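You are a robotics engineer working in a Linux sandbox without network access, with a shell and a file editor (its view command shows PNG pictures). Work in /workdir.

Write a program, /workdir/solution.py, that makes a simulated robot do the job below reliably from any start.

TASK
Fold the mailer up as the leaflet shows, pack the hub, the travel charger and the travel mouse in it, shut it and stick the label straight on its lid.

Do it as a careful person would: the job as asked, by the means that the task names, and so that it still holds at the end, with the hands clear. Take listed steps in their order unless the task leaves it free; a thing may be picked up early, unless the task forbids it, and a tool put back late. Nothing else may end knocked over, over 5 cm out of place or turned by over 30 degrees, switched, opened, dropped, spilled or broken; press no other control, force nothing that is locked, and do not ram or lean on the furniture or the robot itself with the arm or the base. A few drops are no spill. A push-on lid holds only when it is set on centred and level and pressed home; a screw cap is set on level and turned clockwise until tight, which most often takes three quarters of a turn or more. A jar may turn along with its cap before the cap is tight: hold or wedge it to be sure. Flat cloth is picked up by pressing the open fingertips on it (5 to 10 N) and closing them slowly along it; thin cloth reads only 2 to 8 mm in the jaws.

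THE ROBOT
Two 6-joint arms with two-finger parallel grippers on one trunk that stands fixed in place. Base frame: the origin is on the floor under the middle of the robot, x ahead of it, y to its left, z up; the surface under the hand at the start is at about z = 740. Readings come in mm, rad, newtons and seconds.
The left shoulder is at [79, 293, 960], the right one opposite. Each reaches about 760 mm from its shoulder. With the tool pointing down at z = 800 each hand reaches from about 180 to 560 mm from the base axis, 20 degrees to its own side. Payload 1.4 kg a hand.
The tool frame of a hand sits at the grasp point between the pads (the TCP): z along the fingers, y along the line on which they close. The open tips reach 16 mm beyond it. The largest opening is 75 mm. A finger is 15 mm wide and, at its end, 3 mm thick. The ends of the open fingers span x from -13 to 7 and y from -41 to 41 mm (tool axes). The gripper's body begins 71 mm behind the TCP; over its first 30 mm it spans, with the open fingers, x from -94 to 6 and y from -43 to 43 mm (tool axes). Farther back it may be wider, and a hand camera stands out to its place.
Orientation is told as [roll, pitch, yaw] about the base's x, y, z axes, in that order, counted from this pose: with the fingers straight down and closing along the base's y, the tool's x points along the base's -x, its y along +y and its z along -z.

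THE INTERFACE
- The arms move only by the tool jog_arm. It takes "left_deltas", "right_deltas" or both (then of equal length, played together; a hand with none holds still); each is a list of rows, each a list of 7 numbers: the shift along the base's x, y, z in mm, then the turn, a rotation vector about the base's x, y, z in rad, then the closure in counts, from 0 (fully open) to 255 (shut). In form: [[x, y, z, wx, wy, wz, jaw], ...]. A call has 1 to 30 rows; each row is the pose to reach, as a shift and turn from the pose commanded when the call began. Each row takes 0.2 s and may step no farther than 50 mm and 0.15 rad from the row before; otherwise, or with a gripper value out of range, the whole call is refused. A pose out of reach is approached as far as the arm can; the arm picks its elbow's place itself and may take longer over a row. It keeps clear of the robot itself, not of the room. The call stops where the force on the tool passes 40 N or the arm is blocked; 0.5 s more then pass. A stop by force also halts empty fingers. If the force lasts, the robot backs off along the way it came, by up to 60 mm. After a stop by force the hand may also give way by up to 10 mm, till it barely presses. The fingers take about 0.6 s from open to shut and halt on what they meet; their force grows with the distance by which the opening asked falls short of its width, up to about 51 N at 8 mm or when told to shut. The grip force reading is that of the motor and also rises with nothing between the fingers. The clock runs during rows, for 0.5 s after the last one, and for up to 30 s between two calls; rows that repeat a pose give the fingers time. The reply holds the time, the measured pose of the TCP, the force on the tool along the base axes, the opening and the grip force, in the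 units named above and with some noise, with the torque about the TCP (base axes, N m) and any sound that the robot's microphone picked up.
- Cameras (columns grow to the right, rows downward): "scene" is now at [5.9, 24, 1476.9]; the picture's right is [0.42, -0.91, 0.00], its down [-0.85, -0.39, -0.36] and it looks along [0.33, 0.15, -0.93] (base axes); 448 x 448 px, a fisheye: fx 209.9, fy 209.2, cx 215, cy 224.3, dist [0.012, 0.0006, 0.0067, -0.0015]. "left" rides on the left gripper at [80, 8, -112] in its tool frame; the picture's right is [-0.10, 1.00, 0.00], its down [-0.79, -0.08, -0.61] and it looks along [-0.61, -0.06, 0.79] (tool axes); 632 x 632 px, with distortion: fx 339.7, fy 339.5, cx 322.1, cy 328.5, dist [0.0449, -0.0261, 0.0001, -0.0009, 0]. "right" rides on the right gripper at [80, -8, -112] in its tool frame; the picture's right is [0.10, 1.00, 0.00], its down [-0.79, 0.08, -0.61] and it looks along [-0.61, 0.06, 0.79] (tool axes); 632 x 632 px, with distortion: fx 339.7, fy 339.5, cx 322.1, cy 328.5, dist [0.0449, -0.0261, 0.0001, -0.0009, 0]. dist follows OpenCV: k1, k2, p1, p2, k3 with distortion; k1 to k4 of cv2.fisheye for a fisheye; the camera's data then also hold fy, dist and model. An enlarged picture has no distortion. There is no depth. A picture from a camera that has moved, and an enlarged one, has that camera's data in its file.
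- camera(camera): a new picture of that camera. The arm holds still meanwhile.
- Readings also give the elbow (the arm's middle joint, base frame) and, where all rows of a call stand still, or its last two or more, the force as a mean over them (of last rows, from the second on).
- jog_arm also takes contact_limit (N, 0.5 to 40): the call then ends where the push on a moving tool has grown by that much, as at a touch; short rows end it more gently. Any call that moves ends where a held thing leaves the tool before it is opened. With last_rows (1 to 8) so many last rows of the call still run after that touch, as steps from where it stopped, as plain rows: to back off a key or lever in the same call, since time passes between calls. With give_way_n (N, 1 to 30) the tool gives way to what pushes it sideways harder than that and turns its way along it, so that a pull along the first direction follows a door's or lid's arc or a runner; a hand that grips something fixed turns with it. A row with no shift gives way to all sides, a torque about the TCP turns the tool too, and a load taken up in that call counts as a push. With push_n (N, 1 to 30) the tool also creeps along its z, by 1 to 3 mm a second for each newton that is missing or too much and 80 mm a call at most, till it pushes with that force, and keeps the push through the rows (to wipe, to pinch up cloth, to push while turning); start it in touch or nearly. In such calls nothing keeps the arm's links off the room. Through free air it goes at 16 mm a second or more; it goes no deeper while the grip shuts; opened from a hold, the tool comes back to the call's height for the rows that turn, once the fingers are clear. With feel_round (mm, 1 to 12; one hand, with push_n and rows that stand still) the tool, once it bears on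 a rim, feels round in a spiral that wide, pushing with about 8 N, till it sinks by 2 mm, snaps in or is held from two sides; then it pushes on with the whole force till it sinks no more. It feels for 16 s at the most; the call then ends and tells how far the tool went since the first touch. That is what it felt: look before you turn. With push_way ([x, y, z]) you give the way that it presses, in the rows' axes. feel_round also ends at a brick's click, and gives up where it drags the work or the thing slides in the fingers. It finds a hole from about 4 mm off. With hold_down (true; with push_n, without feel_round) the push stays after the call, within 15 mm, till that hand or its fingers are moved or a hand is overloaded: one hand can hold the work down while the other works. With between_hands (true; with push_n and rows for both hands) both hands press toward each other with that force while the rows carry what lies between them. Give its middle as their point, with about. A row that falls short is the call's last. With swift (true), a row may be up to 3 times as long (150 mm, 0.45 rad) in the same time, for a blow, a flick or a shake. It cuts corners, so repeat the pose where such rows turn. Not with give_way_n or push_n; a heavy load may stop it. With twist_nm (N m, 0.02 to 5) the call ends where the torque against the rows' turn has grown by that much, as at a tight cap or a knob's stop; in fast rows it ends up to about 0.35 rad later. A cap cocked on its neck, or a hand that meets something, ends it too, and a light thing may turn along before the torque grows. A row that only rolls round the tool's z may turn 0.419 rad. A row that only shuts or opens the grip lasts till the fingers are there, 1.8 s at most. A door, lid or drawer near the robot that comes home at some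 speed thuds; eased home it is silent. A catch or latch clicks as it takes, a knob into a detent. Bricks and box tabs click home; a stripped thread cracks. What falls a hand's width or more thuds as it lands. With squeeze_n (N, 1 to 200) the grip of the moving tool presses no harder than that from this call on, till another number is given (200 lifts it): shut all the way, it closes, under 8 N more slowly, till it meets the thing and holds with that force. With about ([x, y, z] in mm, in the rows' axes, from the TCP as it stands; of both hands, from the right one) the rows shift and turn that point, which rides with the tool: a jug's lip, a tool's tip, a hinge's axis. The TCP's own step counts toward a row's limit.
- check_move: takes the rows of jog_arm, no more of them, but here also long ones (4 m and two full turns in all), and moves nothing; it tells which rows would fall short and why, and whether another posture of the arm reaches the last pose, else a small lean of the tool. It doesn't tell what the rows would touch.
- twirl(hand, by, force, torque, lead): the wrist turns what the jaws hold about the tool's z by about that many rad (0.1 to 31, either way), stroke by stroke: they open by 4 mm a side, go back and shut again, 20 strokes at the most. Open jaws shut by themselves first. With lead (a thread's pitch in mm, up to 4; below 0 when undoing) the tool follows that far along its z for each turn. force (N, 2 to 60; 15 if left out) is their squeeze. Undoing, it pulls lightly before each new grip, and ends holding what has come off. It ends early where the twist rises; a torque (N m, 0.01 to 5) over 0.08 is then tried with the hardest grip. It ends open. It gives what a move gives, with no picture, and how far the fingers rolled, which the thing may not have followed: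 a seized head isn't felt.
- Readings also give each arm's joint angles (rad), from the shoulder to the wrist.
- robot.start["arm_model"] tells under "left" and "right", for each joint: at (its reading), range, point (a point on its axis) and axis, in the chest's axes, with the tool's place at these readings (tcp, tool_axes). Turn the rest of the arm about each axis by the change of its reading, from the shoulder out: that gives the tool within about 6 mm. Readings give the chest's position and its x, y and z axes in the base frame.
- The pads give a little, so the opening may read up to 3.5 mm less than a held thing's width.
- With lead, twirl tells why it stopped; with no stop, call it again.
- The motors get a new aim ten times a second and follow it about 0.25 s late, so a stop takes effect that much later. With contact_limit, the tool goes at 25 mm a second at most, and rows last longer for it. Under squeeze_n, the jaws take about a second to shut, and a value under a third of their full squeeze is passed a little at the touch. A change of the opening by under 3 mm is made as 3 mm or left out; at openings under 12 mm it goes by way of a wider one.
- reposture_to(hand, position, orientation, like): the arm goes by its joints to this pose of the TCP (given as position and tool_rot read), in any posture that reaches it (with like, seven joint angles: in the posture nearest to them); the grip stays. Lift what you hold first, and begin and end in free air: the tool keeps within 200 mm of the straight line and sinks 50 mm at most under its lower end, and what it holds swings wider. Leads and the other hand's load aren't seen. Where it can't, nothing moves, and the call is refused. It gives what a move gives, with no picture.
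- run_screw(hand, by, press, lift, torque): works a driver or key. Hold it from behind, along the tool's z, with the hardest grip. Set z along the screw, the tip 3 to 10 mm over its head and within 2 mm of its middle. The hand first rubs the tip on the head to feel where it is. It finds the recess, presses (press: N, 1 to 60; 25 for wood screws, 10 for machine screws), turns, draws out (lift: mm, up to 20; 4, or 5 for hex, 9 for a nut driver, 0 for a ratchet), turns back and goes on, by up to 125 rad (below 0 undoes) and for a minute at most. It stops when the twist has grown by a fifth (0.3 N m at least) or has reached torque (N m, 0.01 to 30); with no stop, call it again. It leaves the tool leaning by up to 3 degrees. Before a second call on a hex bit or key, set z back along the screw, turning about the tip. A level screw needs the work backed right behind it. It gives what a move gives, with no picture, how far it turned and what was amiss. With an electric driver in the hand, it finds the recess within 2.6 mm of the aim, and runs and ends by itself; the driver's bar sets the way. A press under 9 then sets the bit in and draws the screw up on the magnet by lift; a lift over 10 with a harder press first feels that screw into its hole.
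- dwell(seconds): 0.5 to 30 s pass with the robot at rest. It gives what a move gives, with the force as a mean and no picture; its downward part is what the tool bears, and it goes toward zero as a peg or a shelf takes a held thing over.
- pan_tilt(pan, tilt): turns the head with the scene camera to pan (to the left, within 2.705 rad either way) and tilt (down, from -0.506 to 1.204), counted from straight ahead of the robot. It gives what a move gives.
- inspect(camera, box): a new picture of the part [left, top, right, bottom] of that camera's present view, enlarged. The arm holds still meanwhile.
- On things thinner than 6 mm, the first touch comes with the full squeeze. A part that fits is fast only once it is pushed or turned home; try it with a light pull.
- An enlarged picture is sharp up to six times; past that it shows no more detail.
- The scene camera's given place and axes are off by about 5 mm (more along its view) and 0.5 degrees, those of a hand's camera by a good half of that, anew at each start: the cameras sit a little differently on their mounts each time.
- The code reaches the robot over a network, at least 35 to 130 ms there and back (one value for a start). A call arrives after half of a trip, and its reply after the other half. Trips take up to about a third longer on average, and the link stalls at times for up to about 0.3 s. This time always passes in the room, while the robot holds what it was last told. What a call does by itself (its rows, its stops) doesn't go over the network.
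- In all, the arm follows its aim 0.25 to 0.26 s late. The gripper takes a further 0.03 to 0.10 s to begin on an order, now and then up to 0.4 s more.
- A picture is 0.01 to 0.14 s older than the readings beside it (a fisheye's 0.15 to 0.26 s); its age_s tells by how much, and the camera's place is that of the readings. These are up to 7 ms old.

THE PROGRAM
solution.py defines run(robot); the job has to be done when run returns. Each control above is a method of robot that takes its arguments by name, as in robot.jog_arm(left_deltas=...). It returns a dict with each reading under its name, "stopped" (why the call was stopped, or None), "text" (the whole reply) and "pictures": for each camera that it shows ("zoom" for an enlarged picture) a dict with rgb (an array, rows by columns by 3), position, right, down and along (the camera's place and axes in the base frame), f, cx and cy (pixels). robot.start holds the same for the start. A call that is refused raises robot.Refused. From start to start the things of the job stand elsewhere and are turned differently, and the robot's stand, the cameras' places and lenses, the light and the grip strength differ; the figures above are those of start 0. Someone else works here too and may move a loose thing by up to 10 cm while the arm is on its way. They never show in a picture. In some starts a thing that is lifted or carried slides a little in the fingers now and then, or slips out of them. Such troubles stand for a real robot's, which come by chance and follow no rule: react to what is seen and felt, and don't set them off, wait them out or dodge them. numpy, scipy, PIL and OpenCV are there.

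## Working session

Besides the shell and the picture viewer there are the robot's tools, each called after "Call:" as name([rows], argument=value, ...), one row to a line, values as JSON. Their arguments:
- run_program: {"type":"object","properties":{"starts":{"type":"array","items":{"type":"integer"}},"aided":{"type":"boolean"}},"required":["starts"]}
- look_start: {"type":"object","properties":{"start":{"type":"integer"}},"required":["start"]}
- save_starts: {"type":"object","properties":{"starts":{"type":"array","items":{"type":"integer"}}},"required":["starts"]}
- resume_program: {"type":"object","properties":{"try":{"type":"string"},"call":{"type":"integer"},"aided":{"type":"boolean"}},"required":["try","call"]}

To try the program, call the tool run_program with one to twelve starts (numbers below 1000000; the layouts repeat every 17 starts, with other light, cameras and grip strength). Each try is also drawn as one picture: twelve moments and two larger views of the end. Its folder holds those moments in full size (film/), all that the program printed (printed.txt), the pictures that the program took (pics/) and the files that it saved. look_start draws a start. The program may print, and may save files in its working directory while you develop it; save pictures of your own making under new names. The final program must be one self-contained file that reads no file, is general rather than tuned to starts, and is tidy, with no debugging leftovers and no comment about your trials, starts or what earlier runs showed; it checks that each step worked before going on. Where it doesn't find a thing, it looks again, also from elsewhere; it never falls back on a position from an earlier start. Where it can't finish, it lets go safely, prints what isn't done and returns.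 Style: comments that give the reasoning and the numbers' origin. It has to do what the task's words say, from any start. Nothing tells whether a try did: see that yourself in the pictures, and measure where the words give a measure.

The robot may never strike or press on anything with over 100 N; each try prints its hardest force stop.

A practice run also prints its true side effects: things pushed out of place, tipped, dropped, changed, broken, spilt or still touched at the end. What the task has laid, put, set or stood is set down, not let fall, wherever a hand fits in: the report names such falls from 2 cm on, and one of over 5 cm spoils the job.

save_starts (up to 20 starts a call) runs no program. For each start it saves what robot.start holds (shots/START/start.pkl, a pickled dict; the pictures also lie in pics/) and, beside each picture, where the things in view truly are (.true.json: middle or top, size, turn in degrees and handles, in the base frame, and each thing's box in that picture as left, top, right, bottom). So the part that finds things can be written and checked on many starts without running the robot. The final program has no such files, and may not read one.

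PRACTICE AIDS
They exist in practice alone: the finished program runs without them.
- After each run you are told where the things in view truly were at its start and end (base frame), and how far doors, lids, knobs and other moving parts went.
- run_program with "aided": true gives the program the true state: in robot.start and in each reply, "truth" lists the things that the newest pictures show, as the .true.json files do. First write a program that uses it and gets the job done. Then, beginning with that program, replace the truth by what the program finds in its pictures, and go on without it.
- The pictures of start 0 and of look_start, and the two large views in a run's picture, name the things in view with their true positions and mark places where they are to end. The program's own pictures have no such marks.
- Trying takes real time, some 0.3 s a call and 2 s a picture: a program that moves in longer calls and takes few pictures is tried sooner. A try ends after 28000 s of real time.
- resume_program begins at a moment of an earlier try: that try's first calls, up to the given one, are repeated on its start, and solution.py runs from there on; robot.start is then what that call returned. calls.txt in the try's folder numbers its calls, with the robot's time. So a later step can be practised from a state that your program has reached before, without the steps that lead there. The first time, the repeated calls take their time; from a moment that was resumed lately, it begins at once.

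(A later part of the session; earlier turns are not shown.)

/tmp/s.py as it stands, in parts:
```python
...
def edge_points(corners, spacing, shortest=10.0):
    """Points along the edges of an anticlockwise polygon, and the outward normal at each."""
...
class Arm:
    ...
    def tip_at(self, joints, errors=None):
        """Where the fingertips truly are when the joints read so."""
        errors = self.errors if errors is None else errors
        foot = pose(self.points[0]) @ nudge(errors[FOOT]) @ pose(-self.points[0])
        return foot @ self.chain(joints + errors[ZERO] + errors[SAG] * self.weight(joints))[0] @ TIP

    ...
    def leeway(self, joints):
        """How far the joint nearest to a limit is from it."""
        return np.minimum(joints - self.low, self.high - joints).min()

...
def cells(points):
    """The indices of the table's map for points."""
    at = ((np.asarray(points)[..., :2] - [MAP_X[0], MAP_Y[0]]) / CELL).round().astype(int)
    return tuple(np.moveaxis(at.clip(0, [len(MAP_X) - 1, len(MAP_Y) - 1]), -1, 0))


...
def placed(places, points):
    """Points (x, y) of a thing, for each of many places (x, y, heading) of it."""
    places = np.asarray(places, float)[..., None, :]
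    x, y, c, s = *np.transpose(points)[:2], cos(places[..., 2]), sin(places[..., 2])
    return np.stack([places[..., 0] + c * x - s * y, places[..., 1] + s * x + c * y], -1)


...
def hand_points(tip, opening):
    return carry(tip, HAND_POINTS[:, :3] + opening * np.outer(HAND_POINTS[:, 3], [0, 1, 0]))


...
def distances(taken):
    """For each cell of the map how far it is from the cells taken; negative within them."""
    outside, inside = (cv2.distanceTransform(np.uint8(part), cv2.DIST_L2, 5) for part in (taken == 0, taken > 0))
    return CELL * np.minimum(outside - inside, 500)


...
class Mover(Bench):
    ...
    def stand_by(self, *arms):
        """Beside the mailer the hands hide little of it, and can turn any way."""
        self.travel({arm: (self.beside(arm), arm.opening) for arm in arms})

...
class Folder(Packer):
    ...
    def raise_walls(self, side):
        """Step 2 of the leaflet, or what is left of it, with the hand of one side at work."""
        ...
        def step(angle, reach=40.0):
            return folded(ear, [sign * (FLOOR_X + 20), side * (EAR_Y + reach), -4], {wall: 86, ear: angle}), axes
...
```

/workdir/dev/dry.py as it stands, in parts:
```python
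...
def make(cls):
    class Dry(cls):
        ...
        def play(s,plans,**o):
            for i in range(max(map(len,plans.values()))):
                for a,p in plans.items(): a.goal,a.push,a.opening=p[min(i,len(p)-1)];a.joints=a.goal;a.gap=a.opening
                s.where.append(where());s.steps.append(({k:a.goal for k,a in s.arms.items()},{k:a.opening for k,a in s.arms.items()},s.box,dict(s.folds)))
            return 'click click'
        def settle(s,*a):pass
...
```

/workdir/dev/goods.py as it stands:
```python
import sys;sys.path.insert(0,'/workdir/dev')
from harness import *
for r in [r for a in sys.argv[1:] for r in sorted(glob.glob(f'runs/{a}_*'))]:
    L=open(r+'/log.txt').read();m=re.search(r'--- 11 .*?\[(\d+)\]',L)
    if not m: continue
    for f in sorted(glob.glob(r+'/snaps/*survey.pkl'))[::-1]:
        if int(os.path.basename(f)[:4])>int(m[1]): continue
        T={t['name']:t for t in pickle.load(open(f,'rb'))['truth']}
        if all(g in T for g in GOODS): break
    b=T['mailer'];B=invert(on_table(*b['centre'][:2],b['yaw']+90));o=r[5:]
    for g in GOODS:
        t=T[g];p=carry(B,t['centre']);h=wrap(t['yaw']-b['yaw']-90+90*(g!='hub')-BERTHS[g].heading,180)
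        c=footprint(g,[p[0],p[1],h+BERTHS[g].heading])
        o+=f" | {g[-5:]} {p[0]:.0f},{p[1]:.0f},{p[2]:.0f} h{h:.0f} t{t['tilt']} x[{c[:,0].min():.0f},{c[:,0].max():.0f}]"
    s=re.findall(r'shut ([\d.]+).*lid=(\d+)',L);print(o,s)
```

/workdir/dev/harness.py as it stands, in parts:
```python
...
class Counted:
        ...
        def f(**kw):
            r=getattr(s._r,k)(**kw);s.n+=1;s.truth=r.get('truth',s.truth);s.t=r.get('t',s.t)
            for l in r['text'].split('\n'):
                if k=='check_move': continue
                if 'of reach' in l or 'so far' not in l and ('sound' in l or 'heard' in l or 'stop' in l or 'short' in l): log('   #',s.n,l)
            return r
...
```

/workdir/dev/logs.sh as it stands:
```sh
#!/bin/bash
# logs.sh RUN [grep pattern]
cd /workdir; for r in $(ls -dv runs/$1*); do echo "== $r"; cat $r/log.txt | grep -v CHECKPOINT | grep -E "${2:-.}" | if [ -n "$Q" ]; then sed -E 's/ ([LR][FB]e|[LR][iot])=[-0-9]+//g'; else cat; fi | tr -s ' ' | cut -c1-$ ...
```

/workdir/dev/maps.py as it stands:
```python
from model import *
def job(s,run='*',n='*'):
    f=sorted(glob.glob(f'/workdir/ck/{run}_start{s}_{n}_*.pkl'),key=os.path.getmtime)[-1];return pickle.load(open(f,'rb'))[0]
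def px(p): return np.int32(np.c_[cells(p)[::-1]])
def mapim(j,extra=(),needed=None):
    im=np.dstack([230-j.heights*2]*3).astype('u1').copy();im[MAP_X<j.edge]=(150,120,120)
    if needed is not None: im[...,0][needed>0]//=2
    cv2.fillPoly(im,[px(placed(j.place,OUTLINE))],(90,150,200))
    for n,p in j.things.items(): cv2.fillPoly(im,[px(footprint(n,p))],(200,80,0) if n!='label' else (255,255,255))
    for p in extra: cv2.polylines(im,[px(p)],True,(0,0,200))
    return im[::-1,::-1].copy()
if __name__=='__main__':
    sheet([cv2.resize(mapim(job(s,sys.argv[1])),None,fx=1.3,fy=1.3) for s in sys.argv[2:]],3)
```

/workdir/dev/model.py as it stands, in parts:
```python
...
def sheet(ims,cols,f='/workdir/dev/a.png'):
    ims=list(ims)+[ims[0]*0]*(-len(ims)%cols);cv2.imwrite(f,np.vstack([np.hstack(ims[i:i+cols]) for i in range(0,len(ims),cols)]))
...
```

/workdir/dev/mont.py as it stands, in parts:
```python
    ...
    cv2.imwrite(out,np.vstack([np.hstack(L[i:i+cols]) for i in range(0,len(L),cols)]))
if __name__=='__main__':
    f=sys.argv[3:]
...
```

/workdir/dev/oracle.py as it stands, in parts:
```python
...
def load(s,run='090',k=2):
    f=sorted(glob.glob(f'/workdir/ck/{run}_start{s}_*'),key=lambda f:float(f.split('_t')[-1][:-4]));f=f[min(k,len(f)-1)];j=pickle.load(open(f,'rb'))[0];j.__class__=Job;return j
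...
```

```bash
cd /workdir; Q=1 W=280 dev/logs.sh 105_start107 . | grep -E "note|---" ; Q=1 W=280 dev/logs.sh 105_start107 . | sed -n '/--- 3/,$p' | awk '!/# /||c++<14' | head -50
```

```text
--- 0 finding the things [0] t=0.0
--- 1 making room [56] t=86.5
[130] note -1 -1 (240.00,[228.5 -10. 0. ]) (420.00,[335. 80. -5.]) (209.00,[345. -90. -5.]) (50.00,[355. -10. 0.]) (0.00,[355. -10. 0.])
--- 2 opening the blank [206] t=233.4
--- 3 the front and back walls [315] t=397.1
--- 3 the front and back walls [315] t=397.1
[329] survey [322. 69.5 -3.8] err[-1. 0.7 -0.1] 0.99 floor:4 back:18 | box 334,71,742 h-4 B~13 F~-0
[329] dragged [322. 69.5 -3.8] [335. 80. -5.]
[339] survey [335.5 80. -4.8] err[-0.5 0.2 -0.1] 0.99 floor:4 back:16 | box 347,82,742 h-5 B~13 F~-0
[339] dragged [335.5 80. -4.8] [335. 80. -5.]
[345] under: box 349,81,755 h-5 TILT 13 B=14 F~13 | r off [-0.6 0.9 -0.1] F [0 0 1] g71.9
 # 346 right hand out of reach, approached as far as the arm can: row 11 (row 11: the arm would meet the other arm; short by 6.0 mm and 0.0 rad)
 # 348 right hand out of reach, approached as far as the arm can: row 1 (row 1: the arm would meet the other arm; short by 20.0 mm and 0.017 rad)
 # 350 right hand out of reach, approached as far as the arm can: row 1 (row 1: the arm would meet the other arm; short by 10.0 mm and 0.035 rad)
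 # 352 right hand out of reach, approached as far as the arm can: row 1 (row 1: the arm would meet the other arm; short by 12.0 mm and 0.052 rad)
 # 354 right hand out of reach, approached as far as the arm can: row 1 (row 1: the arm would meet the other arm; short by 12.0 mm and 0.052 rad)
[355] gripped: box 373,80,790 h-5 TILT 58 B=58 F=10 | r off [-9.9 1.3 -7.9] F [ 0 0 -1] g2.6
 # 356 right hand out of reach, approached as far as the arm can: row 4 (row 4: the arm would meet the other arm; short by 11.0 mm and 0.07 rad)
 # 358 right hand out of reach, approached as far as the arm can: row 1 (row 1: the arm would meet the other arm; short by 13.0 mm and 0.087 rad)
 # 360 right hand out of reach, approached as far as the arm can: row 1 (row 1: the arm would meet the other arm; short by 12.0 mm and 0.07 rad)
 # 362 right hand out of reach, approached as far as the arm can: row 1 (row 1: the arm would meet the other arm; short by 12.0 mm and 0.07 rad)
 # 364 right hand out of reach, approached as far as the arm can: row 1 (row 1: the arm would meet the other arm; short by 13.0 mm and 0.087 rad)
 # 365 right hand out of reach, approached as far as the arm can: row 1 (row 1: the arm would meet the other arm; short by 14.0 mm and 0.087 rad)
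 # 366 right hand out of reach, approached as far as the arm can: row 1 (row 1: the arm would meet the other arm; short by 14.0 mm and 0.087 rad)
 # 367 right hand out of reach, approached as far as the arm can: row 1 (row 1: the arm would meet the other arm; short by 15.0 mm and 0.087 rad)
 # 368 right hand out of reach, approached as far as the arm can: row 1 (row 1: the arm would meet the other arm; short by 15.0 mm and 0.087 rad)
[382] trouble a move ended early (out of reach): box 367,80,785 h-5 TILT 50 B=50 F=22 | l off [0.4 0.7 0.2] F [ 3 1 25] g0.0 | r off [-0.5 0.4 0.2] F [-1 1 2] g2.6
[389] survey [370.5 76.5 -3.6] err[-1.5 0.5 0.1] 0.98 floor:28 back:26 | box 383,78,766 h-4 TILT 25 B~1 F=9
[390] survey [372. 76.5 -3.6] err[0. 0.5 0.1] 0.97 floor:26 back:24 | box 383,78,766 h-4 TILT 25 B~1 F=9
[391] survey [370.5 76.5 -3.6] err[-1.5 0.5 0.1] 0.98 floor:28 back:26 | box 383,78,766 h-4 TILT 25 B~1 F=9
[404] survey [328.6 83.8 -4.8] err[-4.4 1. -1.1] 0.98 floor:10 back:24 | box 344,85,742 h-4 B~13 F=9
[404] dragged [328.6 83.8 -4.8] [335. 80. -5.]
[410] under: box 346,85,754 h-4 TILT 13 B=13 F=9 | r off [-1.7 0.3 0.1] F [ 0 -1 1] g71.9
[413] gripped: box 369,83,789 h-4 TILT 55 B=55 F=13 | r off [-9. 0.2 -6.3] F [-1 5 0] g2.6
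[416] over: box 343,85,741 h-4 B~0 F=136 | r off [-5.4 0.8 -5.9] F [-7 -1 6] g24.4
[417] over: box 343,85,741 h-4 B~0 F=140 | r off [-3.9 0.1 -3.1] F [-6 1 20] g24.6
[418] over: box 343,85,741 h-4 B~0 F=142 | r off [-4. -0. -2.3] F [-4 4 26] g24.6
[420] free: box 344,85,751 h-4 TILT 9 B=9 F=88 | r off [-0.7 0.6 -2.9] F [2 3 0] g74.5
[428] trouble a move ended early (out of reach): box 358,84,780 h-4 TILT 42 B=42 F=88 | l off [0.4 0.6 0.2] F [ 3 0 23] g0.0 | r off [-0.5 0.4 0.2] F [-2 0 -1] g74.8
[435] survey [331.6 78.3 0. ] err[-15.4 0.4 -0.3] 0.98 floor:25 back:30 | box 358,80,755 h0 TILT 14 B~0 F=88
[442] cranked: box 374,80,783 h1 TILT 47 B=47 F=98 | r off [-9.4 -0.6 -1. ] F [-5 -2 2] g74.8
[444] gripped: box 358,80,757 h1 TILT 16 B=16 F=88 | r off [ 0.5 1.5 -1. ] F [-3 -3 0] g0.0
EXC Stuck("the front wall isn't in the jaws") [('sol', 5), ('har', 147), ('e_m', 129), ('i_j', 82), ('f_f', 202), ('f_f', 171), ('e_m', 208)]
[447] exc: box 358,80,757 h1 TILT 16 B=16 F=88
[447] exc: box 358,80,757 h1 TILT 16 B=16 F=88 | l off [-3.1 -0.9 -2. ] F [ 3 1 24] g0.0 | r off [ 0.5 1.5 -1. ] F [-3 -3 0] g0.0
[array([91.9, 41.1, 0.8]), array([-32.4, -38.5, 90.9])]
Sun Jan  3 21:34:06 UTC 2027
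```

```bash
cd /workdir && W=300 dev/logs.sh 105_start114 . | grep -E "note"; W=300 dev/logs.sh 105_start114 . | sed -n '/--- 5/,$p' | head -44
```

```text
[134] note -1 -1 (581.00,[203. 0. 0.]) (73.00,[365. -20. -5.]) (23.00,[365. -20. -5.]) (79.00,[365. -30. -5.]) (50.00,[355. -10. 0.])
--- 5 the second side wall [365] t=577.3
[371] survey [366.5 -19. -4.4] err[ 1.7 -0.8 0.3] 0.97 lid:8 | box 366,-14,741 h-5 B=88 F=90 LFe=-16 RBe=90 RFe=90 Ri=99 Ro=90 Rt=80 Rw=-1
[374] survey [365. -28.5 -5. ] err[ 2.1 -0.3 -0.3] 0.97 lid:8 | box 364,-24,742 h-5 B=88 F=90 LFe=-16 RBe=90 RFe=90 Ri=99 Ro=90 Rt=80 Rw=-1
[374] front gripped: box 364,-24,742 h-5 B=88 F=90 LFe=-16 RBe=90 RFe=90 Ri=99 Ro=90 Rt=80 Rw=-1 | r off [ 0.3 -0.4 -1.2] F [ 0 0 12] g2.5
[377] ear over: box 364,-24,742 h-5 B~88 F=90 LFe=160 RBe=90 RFe=90 Ri=99 Ro=90 Rt=80 | l off [-1.9 -0.8 4.3] F [2 1 0] g0.0
[381] ear over: box 364,-24,742 h-5 B=89 F=90 LBe=142 LFe=94 Lw=-3 RFe=90 Ri=99 Ro=90 Rt=80 | l off [ 0.3 -1.4 6.5] F [-2 2 1] g0.0
[384] lifted: box 362,-23,756 h-5 TILT 4 B~88 F=90 RBe=90 RFe=90 Ri=99 Ro=90 Rt=80 Rw=-1
[387] raised: box 365,-25,741 h-5 F=90 LFe=94 Li=6 Lo=81 Lt=7 Lw=-1 RFe=90 Ri=99 Ro=90 Rt=80
[388] roll: box 365,-25,741 h-5 B~89 F=90 LBe=90 LFe=94 Li=14 Lo=90 Lt=27 RFe=90 Ri=99 Ro=90 Rt=80 | l off [-4.1 4.5 4.5] F [-1 5 1] g39.2
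[393] squeezed: box 377,-35,742 h3 TILT 1 B=88 F=90 LBe=89 LFe=91 Li=9 Lo=88 Lt=27 Lw=-1 Rt=80 lid=5 | l off [-0.7 -0.3 5.3] F [ 0 -1 4] g33.6
[394] down: box 378,-33,746 h4 TILT 5 B=88 F=90 LBe=89 LFe=89 Li=7 Lo=87 Lt=53 Lw=-1 Rt=80 lid=3 | l off [-4.8 -3.2 3.1] F [ 0 -1 9] g33.9
[396] squeezed: box 377,-34,742 h3 TILT 1 B=88 F=90 LBe=89 LFe=89 Li=4 Lo=86 Lt=34 Lw=-1 Rt=80 lid=5 | l off [-0.9 2.4 5. ] F [-1 2 1] g33.6
[397] down: box 379,-31,747 h5 TILT 6 B=88 F=90 LBe=89 LFe=89 Li=4 Lo=85 Lt=62 Lw=-1 Rt=80 lid=3 | l off [-6.7 -2.2 0.6] F [ 1 0 12] g34.2
[399] squeezed: box 379,-35,743 h4 TILT 1 B=88 F=90 LBe=89 LFe=89 Li=3 Lo=84 Lt=39 Lw=-1 Rt=80 lid=5 | l off [-1.3 1.9 4.7] F [-1 3 2] g33.6
[400] down: box 381,-32,747 h6 TILT 5 B=88 F=90 LBe=89 LFe=89 Li=3 Lo=84 Lt=64 Lw=-1 Rt=80 lid=3 | l off [-7. -3. 0.1] F [ 1 -1 17] g33.9
[402] pressed: box 378,-39,741 h6 B~88 F=90 LBe=86 LFe=88 Li=2 Lo=57 Lt=35 Lw=-1 RFe=90 Rt=80 lid=6 | l off [-1.4 -0.1 1.6] F [ 2 -2 0] g45.1
[405] trouble the side wall's tabs didn't click: box 378,-39,741 h6 B=88 F=90 LBe=86 LFe=88 Li=2 Lo=57 Lt=35 Lw=-1 RFe=90 Rt=80 lid=6 | l off [-1.4 -0.1 1.6] F [ 2 -2 0] g45.1 | r off [0.5 2.1 0.7] F [-2 -1 0] g30.5
[411] survey [378.5 -43. 6.6] err[1.5 0.1 0.3] 0.96 lid:8 Louter:38 | box 378,-39,741 h6 B~88 F~90 Li=2 Lt=33 RBe=90 RFe=90 Ri=99 Ro=90 Rt=80 Rw=-1
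[412] survey [379. -42.5 6.6] err[2. 0.6 0.3] 0.96 lid:8 Louter:42 | box 378,-39,741 h6 B~88 F~90 Li=2 Lt=33 RBe=90 RFe=90 Ri=99 Ro=90 Rt=80 Rw=-1
[413] survey [379. -43. 6.6] err[2. 0.1 0.3] 0.96 lid:8 Louter:38 | box 378,-39,741 h6 B~88 F~90 Li=2 Lt=33 RBe=90 RFe=90 Ri=99 Ro=90 Rt=80 Rw=-1
[418] survey [380. -43. 6.6] err[2. 0.1 0.3] 0.96 lid:8 | box 379,-39,742 h6 B=88 F=90 LFe=88 RBe=90 RFe=90 Ri=99 Ro=90 Rt=80 Rw=-1 lid=6
[422] survey [369. -30. -5.2] err[ 1.1 -0.9 -0.5] 0.96 lid:9 | box 369,-25,743 h-5 TILT 1 B=88 F=90 Li=2 Lt=33 RBe=90 RFe=90 Ri=99 Ro=90 Rt=80 Rw=-1
[422] front gripped: box 369,-25,743 h-5 TILT 1 B=88 F=90 Li=2 Lt=33 RBe=90 RFe=90 Ri=99 Ro=90 Rt=80 Rw=-1 | r off [ 3. -0.7 -1.4] F [0 1 9] g2.5
[425] ear over: box 373,-32,742 h-7 B~88 F=89 LBe=90 LFe=90 Li=1 Lo=90 Lt=32 RFe=90 Ri=99 Ro=90 Rt=80 | l off [ 3. 30.4 -16.9] F [ 5 15 0] g0.0
[429] trouble a front ear doesn't fold in: box 373,-31,742 h-7 B~88 F=89 LFe=90 Li=1 Lo=51 Lt=32 RBe=90 RFe=90 Ri=99 Ro=90 Rt=80 | l off [-1.5 -0.5 3. ] F [ 1 -1 -3] g0.0 | r off [ 4.3 -2.5 -1.7] F [ 0 -5 14] g2.5
[436] survey [372. -36.5 -7.2] err[ 2.1 -0.4 -0.5] 0.96 lid:8 Louter:19 | box 371,-32,741 h-7 B~88 F~89 Li=1 Lt=32 RBe=90 RFe=90 Ri=98 Ro=90 Rt=81 Rw=-1
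[440] survey [374. -36.5 -7.4] err[ 2.1 -0.4 -0.7] 0.96 lid:8 | box 373,-32,741 h-7 B=88 F=90 LFe=90 RBe=90 RFe=90 Ri=98 Ro=90 Rt=81 Rw=-1 lid=6
[443] survey [368.5 -29. -5.4] err[ 2.6 1.2 -0.7] 0.96 lid:9 | box 367,-26,742 h-5 B=88 F=90 LFe=90 RBe=90 RFe=90 Ri=98 Ro=90 Rt=81 Rw=-1 lid=6
[443] front gripped: box 367,-26,742 h-5 B=88 F=90 LFe=90 RBe=90 RFe=90 Ri=98 Ro=90 Rt=81 Rw=-1 lid=6 | r off [ 1.8 0.6 -0.3] F [-1 0 13] g2.2
[446] ear over: box 369,-29,741 h-6 B~88 F=90 LBe=90 LFe=90 Li=1 Lo=90 Lt=32 RFe=90 Ri=98 Ro=90 Rt=81 | l off [ 3.6 31.2 -16.5] F [ 5 17 2] g0.0
EXC Stuck("a front ear doesn't fold in") [('sol', 5), ('har', 147), ('e_m', 129), ('i_j', 97), ('f_f', 380), ('f_f', 272), ('e_m', 208)]
[450] exc: box 369,-28,742 h-6 B~88 F=90 LFe=90 Li=1 Lo=51 Lt=32 RBe=90 RFe=90 Ri=98 Ro=90 Rt=81
[450] exc: box 369,-28,742 h-6 B~88 F=90 LFe=90 Li=1 Lo=51 Lt=32 RBe=90 RFe=90 Ri=98 Ro=90 Rt=81 | l off [-2.3 -0.1 2.1] F [ 0 -1 -2] g0.0 | r off [ 2.6 -0.6 -0.5] F [ 0 -6 16] g2.2
[array([-30.6, 157.2, 95.5]), array([-58.7, -62.7, 42.5])]
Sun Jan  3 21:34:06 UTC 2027
```

```bash
cd /workdir && Q=1 W=250 dev/logs.sh 105_start108 "note|---|trouble|seek|sight|EXC|stopped"; Q=1 W=250 dev/logs.sh 105_start110 . | grep -B4 -A3 "passed its limit"; Q=1 W=250 dev/logs.sh 105_start115 . | grep -B4 -A6 "trouble"; python dev/goods.py 105
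```

```text
== runs/105_start108
--- 0 finding the things [0] t=0.0
[55] seek label (0.63,[ 634.1 -382.4 -27.6]) err[-1.6 -0.3 0.3]
[55] seek travel mouse (0.68,[319.6 115. 24. ]) err[ 0.4 0.4 -0.1]
[55] seek travel charger (0.54,[ 381.4 -548. 51. ]) err[-2.4 -0.7 0.9]
[55] seek hub (0.42,[556. 136.1 -78.5]) err[-1.1 -1.8 0.4]
--- 1 making room [56] t=84.3
[103] note -1 -1 (162.00,[281.5 -30. 0. ]) (84.00,[355. -40. -5.]) (46.00,[355. -40. -5.]) (146.00,[395. -10. -25.]) (79.00,[345. 10. 5.])
[107] sight travel mouse 0.61 [2.4 1. 0.5] err[2.8 1.4 0.4]
[128] seek travel mouse (0.56,[335.6 352.6 14.8]) err[ 0.7 -2. 2.7]
[131] sight hub 0.55 [ 3.1 4. -0.5] err[ 2. 2.2 -0.1]
[152] seek hub (0.40,[586.1 281.4 -43.1]) err[-0.9 -1.5 -1.2]
--- 2 opening the blank [155] t=201.8
--- 3 the front and back walls [239] t=338.6
--- 4 the first side wall [284] t=452.2
 # 313 stopped in row 5 (right hand): the held thing left the tool; the commanded pose is now the measured one
--- 5 the second side wall [325] t=546.8
 # 354 stopped in row 6 (left hand): the arm was blocked; the commanded pose is now the measured one
[359] trouble a move ended early (stopped in row 6 (left hand): the arm was blocked; the commanded pose is now the measured one): box 404,-13,741 h-26 B=89 F=90 Lw=-1 lid=6 | l off [0.1 0.6 0.1] F [1 0 3] g19.1 | r off [-0.3 0.4 0.1] F [-1 0 -1] g30.
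 # 376 stopped in row 5 (left hand): the held thing left the tool; the commanded pose is now the measured one
--- 6 moving the tray [386] t=669.8
--- 7 packing the hub [399] t=693.8
[406] sight hub 0.65 [3.5 3. 0.6] err[ 2.6 1.5 -0.6]
--- 8 packing the travel charger [426] t=732.9
[433] sight travel charger 0.17 [ 31.8 -28.4 -78.7] err[-19.7 -1.1 -77.8]
[446] seek travel charger (0.53,[ 430.9 -575.6 51.6]) err[-2. -0.3 1.5]
[450] sight travel charger 0.70 [-4.9 -2.9 -1.7] err[-6.9 -3.2 -0.2]
--- 9 packing the travel mouse [470] t=784.6
[477] sight travel mouse 0.58 [ 2.9 5.5 -2.8] err[ 3.6 3.5 -0.1]
[498] seek travel mouse (0.55,[338.5 354.5 9. ]) err[ 2.6 -0.1 -1.1]
[501] trouble the travel mouse is out of reach: box 377,20,741 h-1 B~89 F~90 Lw=-1 | l off [ 2.5 0. -0.7] F [ 0 0 -2] g70.6 | r off [ 1.7 1.3 -1.2] F [ 0 0 -2] g74.7
[514] sight travel mouse 0.58 [-0.1 2.1 -0.2] err[ 2.5 2. -1.3]
[535] seek travel mouse (0.54,[337.5 352. 15.5]) err[ 0.6 -1.6 3.4]
[538] trouble the travel mouse is out of reach: box 377,20,741 h-1 B~89 F~90 Lw=-1 | l off [ 1. -1. -2.] F [ 0 0 -2] g71.2 | r off [2.3 1.3 0.5] F [-2 0 0] g74.7
[551] sight travel mouse 0.59 [ 2.7 5.1 -2.9] err[3.3 3.5 0.5]
[572] seek travel mouse (0.55,[338.1 354.1 8.7]) err[ 2.2 -0.5 -1.4]
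EXC Stuck('the travel mouse is out of reach') [('sol', 5), ('har', 147), ('e_m', 129), ('i_j', 99), ('e_p', 175), ('e_p', 74), ('e_m', 208)]
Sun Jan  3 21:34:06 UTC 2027
[236] dragged [291. -75.4 38.4] [236.5 -10. 0. ]
 # 247 right hand out of reach, approached as far as the arm can: row 2 (row 2: the arm would meet the robot's body; short by 14.0 mm and 0.052 rad)
 # 248 right hand out of reach, approached as far as the arm can: row 1 (row 1: the arm would meet the robot's body; short by 14.0 mm and 0.052 rad)
 # 249 right hand out of reach, approached as far as the arm can: row 1 (row 1: the arm would meet the robot's body; short by 12.0 mm and 0.052 rad)
 # 250 stopped in row 2 (right hand): the force on the tool passed its limit at 47 N (the readings are from after the stop); the commanded pose is now the measured one
[256] dragged [234.5 -8.8 3.3] [236.5 -10. 0. ]
[270] dragged [235.7 -8.8 2.9] [236.5 -10. 0. ]
[278] tipped: box 234,-8,752 h2 TILT 17 B~16 F~-17 | r off [-1.8 -1.2 0.7] F [-1 -1 2] g0.0
[147] sight travel charger 0.70 [ 0.6 -1. -0.9] err[ 0.4 -0.2 -0.2]
[151] gripped: box 428,73,741 h22 B~0 F~-0 | r off [ 0.5 -1.4 -2.3] F [0 0 0] g43.6
[168] seek travel charger (0.70,[ 497.5 -345.9 34. ]) err[-1.1 0.5 0.1]
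[173] sight hub 0.46 [16. -0.7 0.6] err[15.1 -2.2 -0.3]
[176] trouble the left hand can't reach [652. 301. 775.]: box 428,73,741 h22 B~0 | l off [-3.2 1. -3.6] F [0 0 0] g75.2 | r off [-2.1 -1.4 -3.7] F [ 0 -1 1] g59.6
[249] note 1 1 (145.00,[291.5 -10. 0. ]) (92.00,[375. 20. 0.]) (42.00,[375. 20. 0.]) (87.00,[345. -40. 5.]) (60.00,[355. 0. 0.])
[254] sight hub 0.39 [ 4.2 -2.9 0.5] err[17.3 -4.8 -0. ]
[258] gripped: box 428,73,741 h22 B~0 | l off [-0.5 -0.6 3.4] F [2 0 2] g34.8
[275] seek hub (0.45,[569.1 396. -28.7]) err[-0.4 -0.5 0.4]
--- 2 opening the blank [278] t=249.4
[292] dragged [294.8 -9.3 2.3] [291.5 -10. 0. ]
105_start106 | hub 36,-41,11 h1 t0 x[18,54] | arger -14,-47,14 h4 t0 x[-47,19] | mouse 6,43,15 h0 t0 x[-42,54] [('90.00', '88')]
105_start110 | hub 35,-40,11 h1 t0 x[17,53] | arger -14,-42,14 h1 t0 x[-47,18] | mouse 7,45,15 h0 t0 x[-40,55] [('90.00', '88')]
105_start111 | hub 37,-42,11 h-1 t0 x[19,55] | arger -12,-43,14 h0 t0 x[-44,20] | mouse 8,43,15 h-1 t0 x[-40,56] [('90.00', '88')]
105_start112 | hub 34,-42,11 h0 t0 x[17,51] | arger -21,-48,14 h-2 t0 x[-54,12] | mouse 7,41,15 h0 t0 x[-41,54] [('90.00', '88')]
105_start113 | hub 33,-41,11 h1 t0 x[15,51] | arger -16,-47,14 h3 t0 x[-49,17] | mouse 7,44,15 h1 t0 x[-41,55] [('90.00', '88')]
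105_start115 | hub 35,-42,11 h1 t0 x[17,53] | arger -14,-47,14 h1 t0 x[-46,19] | mouse 8,45,15 h-1 t0 x[-40,56] [('90.00', '88')]
105_start117 | hub 38,-41,11 h0 t0 x[21,55] | arger -11,-43,14 h0 t0 x[-43,21] | mouse 8,45,15 h0 t0 x[-40,55] [('90.00', '88')]
105_start118 | hub 34,-41,11 h0 t0 x[17,51] | arger -15,-48,14 h0 t0 x[-47,17] | mouse 7,44,15 h2 t0 x[-41,55] [('90.00', '88')]
105_start119 | hub 35,-41,11 h2 t0 x[16,54] | arger -14,-44,14 h2 t0 x[-47,19] | mouse 8,45,15 h1 t0 x[-40,56] [('90.00', '88')]
```

```bash
cd /workdir && for r in runs/090* runs/098* runs/102* runs/105*; do s=${r##*start}; echo "L$((s%17)) $s $(grep -hE 'note -?1 -?1' $r/log.txt | tail -1 | tr -s ' ' | sed -E 's/\.00//g; s/^\[[0-9]+\] note//; s/\.( |\])/\1/g')"; done | sort -V | uniq | cut -c1-150; cd dev; cat > t65.py <<'EOF'
from maps import *
j=job(107,'105',206)
im=mapim(j,[placed(p,OUTLINE) for p in j.stations[:2]]+[placed(j.stations[2],WALLS_SHAPE)])
j2=job(108,'105',470)
im2=mapim(j2)
sheet([cv2.resize(i,None,fx=2,fy=2) for i in (im,im2)],2)
EOF
python t65.py
```

```text
L0 68  -1 -1 (231,[234.5 -10 0 ]) (50,[355 -10 0]) (42,[355 -10 0]) (0,[355 -10 0]) (0,[355 -10 0])
L0 102  -1 1 (238,[229.5 -10 0 ]) (65,[345 -10 0]) (15,[345 -10 0]) (15,[345 -10 0]) (15,[345 -10 0])
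L0 119  -1 -1 (234,[232.5 -10 0 ]) (50,[355 -10 0]) (11,[355 -10 0]) (0,[355 -10 0]) (0,[355 -10 0])
L1 69  1 1 (153,[286.5 -10 0 ]) (84,[355 0 0]) (45,[355 0 0]) (10,[355 0 0]) (10,[355 0 0])
L1 103  1 -1 (148,[289.5 -10 0 ]) (95,[365 30 -5]) (45,[365 30 -5]) (45,[365 30 -5]) (50,[355 -10 0])
L2 70  -1 1 (228,[236.5 -10 0 ]) (65,[355 -10 -5]) (15,[355 -10 -5]) (83,[355 -10 10]) (30,[355 -10 10])
L2 104  -1 1 (235,[231.5 -10 0 ]) (65,[355 -10 -5]) (15,[355 -10 -5]) (23,[355 -10 -5]) (80,[355 -10 10])
L3 71  -1 1 (226,[237.5 -10 0 ]) (65,[355 -10 -5]) (66,[355 -10 -5]) (94,[355 20 10]) (42,[355 20 10])
L3 105  -1 1 (211,[247.5 -10 0 ]) (78,[355 0 -5]) (84,[365 0 -5]) (100,[355 30 10]) (50,[355 -10 0])
L4 55  1 -1 (147,[290.5 -10 0 ]) (60,[355 0 0]) (185,[385 110 0]) (50,[355 -10 0]) (0,[355 -10 0])
L4 72  1 -1 (144,[292.5 -10 0 ]) (112,[365 40 5]) (593,[325 70 0]) (50,[355 -10 0]) (0,[355 -10 0])
L4 106  1 -1 (147,[290.5 -10 0 ]) (68,[355 0 -5]) (202,[385 120 0]) (50,[355 -10 0]) (0,[355 -10 0])
L5 56  -1 -1 (235,[231.5 -10 0 ]) (465,[345 50 0]) (325,[345 -90 -5]) (50,[355 -10 0]) (0,[355 -10 0])
L5 73  -1 -1 (223,[239.5 -10 0 ]) (450,[355 50 0]) (243,[365 120 0]) (50,[355 -10 0]) (0,[355 -10 0])
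L5 107  -1 -1 (240,[228.5 -10 0 ]) (420,[335 80 -5]) (209,[345 -90 -5]) (50,[355 -10 0]) (0,[355 -10 0])
L6 74  -1 1 (146,[292.5 -30 0 ]) (75,[365 -30 0]) (152,[ 365 -100 -15]) (65,[355 -10 5]) (65,[355 -10 5])
L6 108  -1 -1 (161,[282.5 -30 0 ]) (84,[355 -40 -5]) (61,[355 -40 -5]) (146,[395 -10 -25]) (79,[345 10 5])
L6 108  -1 -1 (162,[281.5 -30 0 ]) (84,[355 -40 -5]) (46,[355 -40 -5]) (146,[395 -10 -25]) (79,[345 10 5])
L7 75  1 1 (154,[285.5 -10 0 ]) (50,[355 -10 0]) (117,[375 -50 -15]) (50,[355 -10 0]) (0,[355 -10 0])
L7 109  1 -1 (153,[286.5 -10 0 ]) (50,[355 -10 0]) (13,[355 -10 0]) (108,[375 -50 -10]) (50,[355 -10 0])
L8 59  -1 -1 (220,[241.5 -10 0 ]) (65,[355 -10 -5]) (124,[375 50 5]) (65,[355 -10 -5]) (15,[355 -10 -5])
L8 76  -1 -1 (232,[233.5 -10 0 ]) (65,[355 -10 -5]) (124,[365 50 10]) (65,[355 -10 -5]) (52,[355 -10 -5])
L8 110  -1 -1 (226,[237.5 -10 0 ]) (65,[355 -10 -5]) (119,[365 50 10]) (65,[355 -10 -5]) (15,[355 -10 -5])
L8 110  -1 -1 (228,[236.5 -10 0 ]) (65,[355 -10 -5]) (119,[365 50 10]) (65,[355 -10 -5]) (15,[355 -10 -5])
L9 60  -1 -1 (219,[242.5 -10 0 ]) (90,[365 20 5]) (42,[365 20 5]) (95,[365 -50 -5]) (53,[355 -10 0])
L9 111  -1 -1 (213,[246.5 -10 0 ]) (87,[365 20 5]) (39,[365 20 5]) (95,[365 -50 -5]) (50,[355 -10 0])
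L9 111  -1 -1 (214,[245.5 -10 0 ]) (87,[365 20 5]) (37,[365 20 5]) (95,[365 -50 -5]) (50,[355 -10 0])
L10 61  -1 1 (97,[323.5 -10 0 ]) (50,[355 -10 0]) (65,[345 -10 0]) (15,[345 -10 0]) (15,[345 -10 0])
L10 112  -1 -1 (96,[324.5 -10 0 ]) (50,[355 -10 0]) (6,[355 -10 0]) (77,[345 -10 0]) (15,[345 -10 0])
L11 113  1 -1 (144,[292.5 -10 0 ]) (60,[355 -20 0]) (66,[355 -20 0]) (117,[355 -60 -15]) (77,[355 -10 0])
L12 63  -1 1 (511,[185.5 -10 0 ]) (60,[355 -20 0]) (73,[365 -20 -5]) (23,[365 -20 -5]) (74,[345 0 0])
L12 80  -1 1 (485,[203 -10 0]) (50,[355 -10 0]) (113,[375 -40 -10]) (50,[355 -10 0]) (0,[355 -10 0])
L12 114  -1 -1 (581,[203 0 0]) (73,[365 -20 -5]) (23,[365 -20 -5]) (79,[365 -30 -5]) (50,[355 -10 0])
L12 114  -1 -1 (585,[203 -50 0]) (73,[365 -20 -5]) (23,[365 -20 -5]) (79,[365 -30 -5]) (50,[355 -10 0])
L13 64  1 1 (159,[282.5 -10 0 ]) (69,[355 0 0]) (10,[355 0 0]) (10,[355 0 0]) (10,[355 0 0])
L13 115  1 1 (145,[291.5 -10 0 ]) (92,[375 20 0]) (42,[375 20 0]) (87,[345 -40 5]) (60,[355 0 0])
L14 65  -1 1 (229,[236.5 -30 0 ]) (70,[355 -30 0]) (143,[ 365 -100 -5]) (70,[355 -30 0]) (20,[355 -30 0])
L14 116  -1 -1 (221,[241.5 -30 0 ]) (70,[355 -30 0]) (20,[355 -30 0]) (117,[375 -10 -20]) (70,[355 -30 0])
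L15 66  -1 1 (237,[230.5 -10 0 ]) (60,[355 -20 0]) (79,[355 -10 -5]) (15,[355 -10 -5]) (83,[355 -10 10])
L15 117  -1 -1 (226,[237.5 -10 0 ]) (86,[375 -30 0]) (36,[375 -30 0]) (36,[375 -30 0]) (36,[375 -30 0])
L16 67  1 1 (69,[342.5 -10 0 ]) (50,[355 -10 0]) (83,[365 -30 -5]) (70,[355 0 0]) (10,[355 0 0])
L16 118  1 -1 (69,[342.5 -10 0 ]) (50,[355 -10 0]) (44,[355 -10 0]) (60,[355 -20 0]) (80,[355 20 0])
```

View /workdir/dev/a.png

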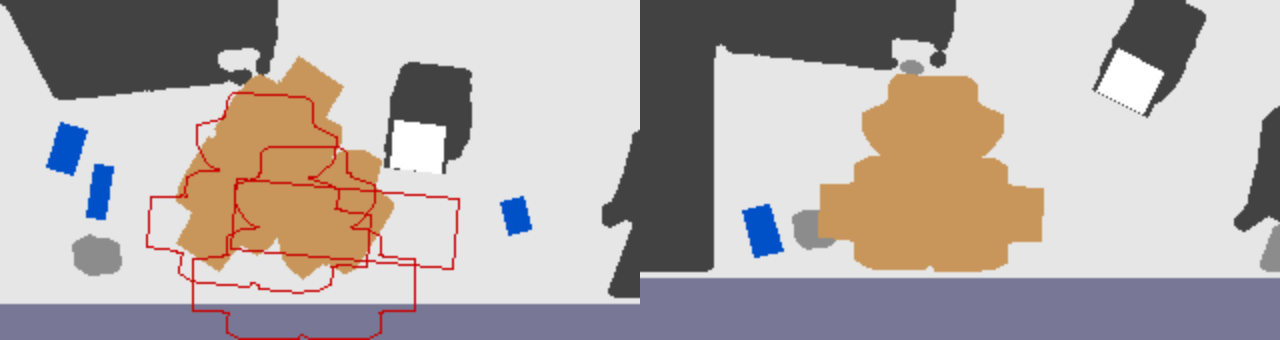

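```bash
cd /workdir/dev && grep -n "LOW, TALL\|^LOW\|^TALL\|^FEEDER\|GOODS_HEIGHT =" ../src/*.py; cat > why.py <<'EOF'
from oracle import *
def why(j,step,place,shape=OUTLINE):
    """room and leeway of a step, by phase"""
    twin=copy.copy(j);twin.place=np.array(place,float);twin.arms={s:copy.copy(a) for s,a in j.arms.items()};R=[]
    for a in twin.arms.values(): a.give=0.
    def play(plans,**_):
        import traceback
        st=[f for f in traceback.extract_stack() if 'src/' in f.filename and f.filename.split('/')[-1][0] in 'fgh' and f.name not in('lead','stroke')]
        tag=f'{st[-1].name}:{st[-1].lineno}' if st else '-'
        for a,plan in plans.items():
            for q,p,o in plan:
                a.joints=a.goal=q;a.push=p;a.opening=o;R.append((tag,a,q,o))
        return 'click click'
    twin.play=play;twin.settle=twin.rest=twin.survey=twin.expect=twin.sight=lambda *_:True;twin.slip=lambda *_:None
    out=[]
    try: twin.stand_by(*twin.arms.values());del R[:];step(twin)
    except Stuck as e: out.append(str(e)+' after '+R[-1][0])
    rooms={h:distances(j.heights>=h) for h in (LOW,TALL)};W={}
    for tag,a,q,o in R:
        P=hand_points(a.tip_at(q),o)
        for h in rooms:
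            L=P[P[:,2]-TABLE_Z<h]
            if len(L):
                r=rooms[h][cells(L)];k=(tag,a.name[0],'room')
                if r.min()<min(14,W.get(k,(99,))[0]): W[k]=(round(float(r.min())),(L[r.argmin()]-TABLE_Z*UP).round())
        l=a.leeway(q);k=(tag,a.name[0],'lee')
        if l<min(.05,W.get(k,(99,))[0]): W[k]=(round(l,3),int(np.minimum(q-a.low,a.high-q).argmin()))
    e=rooms[LOW][cells(placed(place,edge_points(shape,25)[0]))].min()
    return f'{place} card {e:.0f} '+'; '.join(out+[f'{k[0]} {k[1]} {k[2]} {v[0]}@{v[1]}' for k,v in W.items()])
if __name__=='__main__':
    j=load(107,'105',0)
    for side,places in ((1,[(335,-10,-5),(335,-10,0),(335,20,0),(325,20,-5),(345,40,-5),(335,40,0)]),(-1,[(335,80,-5),(345,50,0),(335,30,5),(335,20,10),(345,40,5),(335,50,10)])):
        for p in places: print(side,re.sub(r'\.(?= |\])','',re.sub(' +',' ',why(j,lambda job:job.raise_walls(side),p))))
EOF
python why.py
```

```text
../src/d_sight.py:12:FEEDER = rectangle(-46, 98, -60, 60)        # with the label on it, from the label's middle
../src/d_sight.py:14:GOODS_HEIGHT = 23.0
../src/d_sight.py:15:LOW, TALL = 45.0, 82.0              # heights allowed for a small thing that has to stay, and for a large one
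../src/e_bench.py:201:        self.heights = np.maximum(fixed * np.where(small, LOW, TALL), TALL * feeder)
../src/e_move.py:189:        for height in (LOW, TALL):
../src/h_label.py:10:FEEDER_Z = 75.0                     # its height on the feeder
1 (335, -10, -5) card 8 crease_back:185 l room -21@[648 179 56]; crease_back:187 l room -6@[641 138 74]
1 (335, -10, 0) card 20 crease_back:185 l room -22@[646 185 62]; crease_back:187 l room -9@[642 142 80]
1 (335, 20, 0) card 26 crease_back:185 l room -24@[646 215 62]; crease_back:187 l room -16@[642 172 80]
1 (325, 20, -5) card 36 crease_back:185 l room -26@[652 187 62]; crease_back:187 l room -9@[644 145 80]
1 (345, 40, -5) card 17 crease_back:185 l room -48@[672 207 62]; crease_back:187 l room -26@[651 188 74]; crease_back:192 l lee 0.002@3; raise_walls:207 l lee 0.049@3
1 (335, 40, 0) card 20 crease_back:185 l room -28@[646 235 62]; crease_back:187 l room -20@[642 192 80]
-1 (335, 80, -5) card 16 crease_back:185 r room 8@[ 604 -174 69]
-1 (345, 50, 0) card 8 hold_side:150 l room -4@[321 399 40]; crease_back:185 r room 12@[ 597 -170 63]; raise_walls:206 l room -4@[321 399 40]
-1 (335, 30, 5) card 24 hold_side:150 l room -22@[281 375 40]; raise_walls:206 l room -22@[281 375 40]
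-1 (335, 20, 10) card 37 the right hand can't reach [587 -72 842] after raise_lid:177; hold_side:150 l room 6@[251 359 40]
-1 (345, 40, 5) card 18 hold_side:150 l room -28@[291 385 40]; raise_walls:206 l room -28@[291 385 40]
-1 (335, 50, 10) card 29 the right hand can't reach [587 -42 842] after raise_lid:177; hold_side:150 l room -4@[251 389 40]
```

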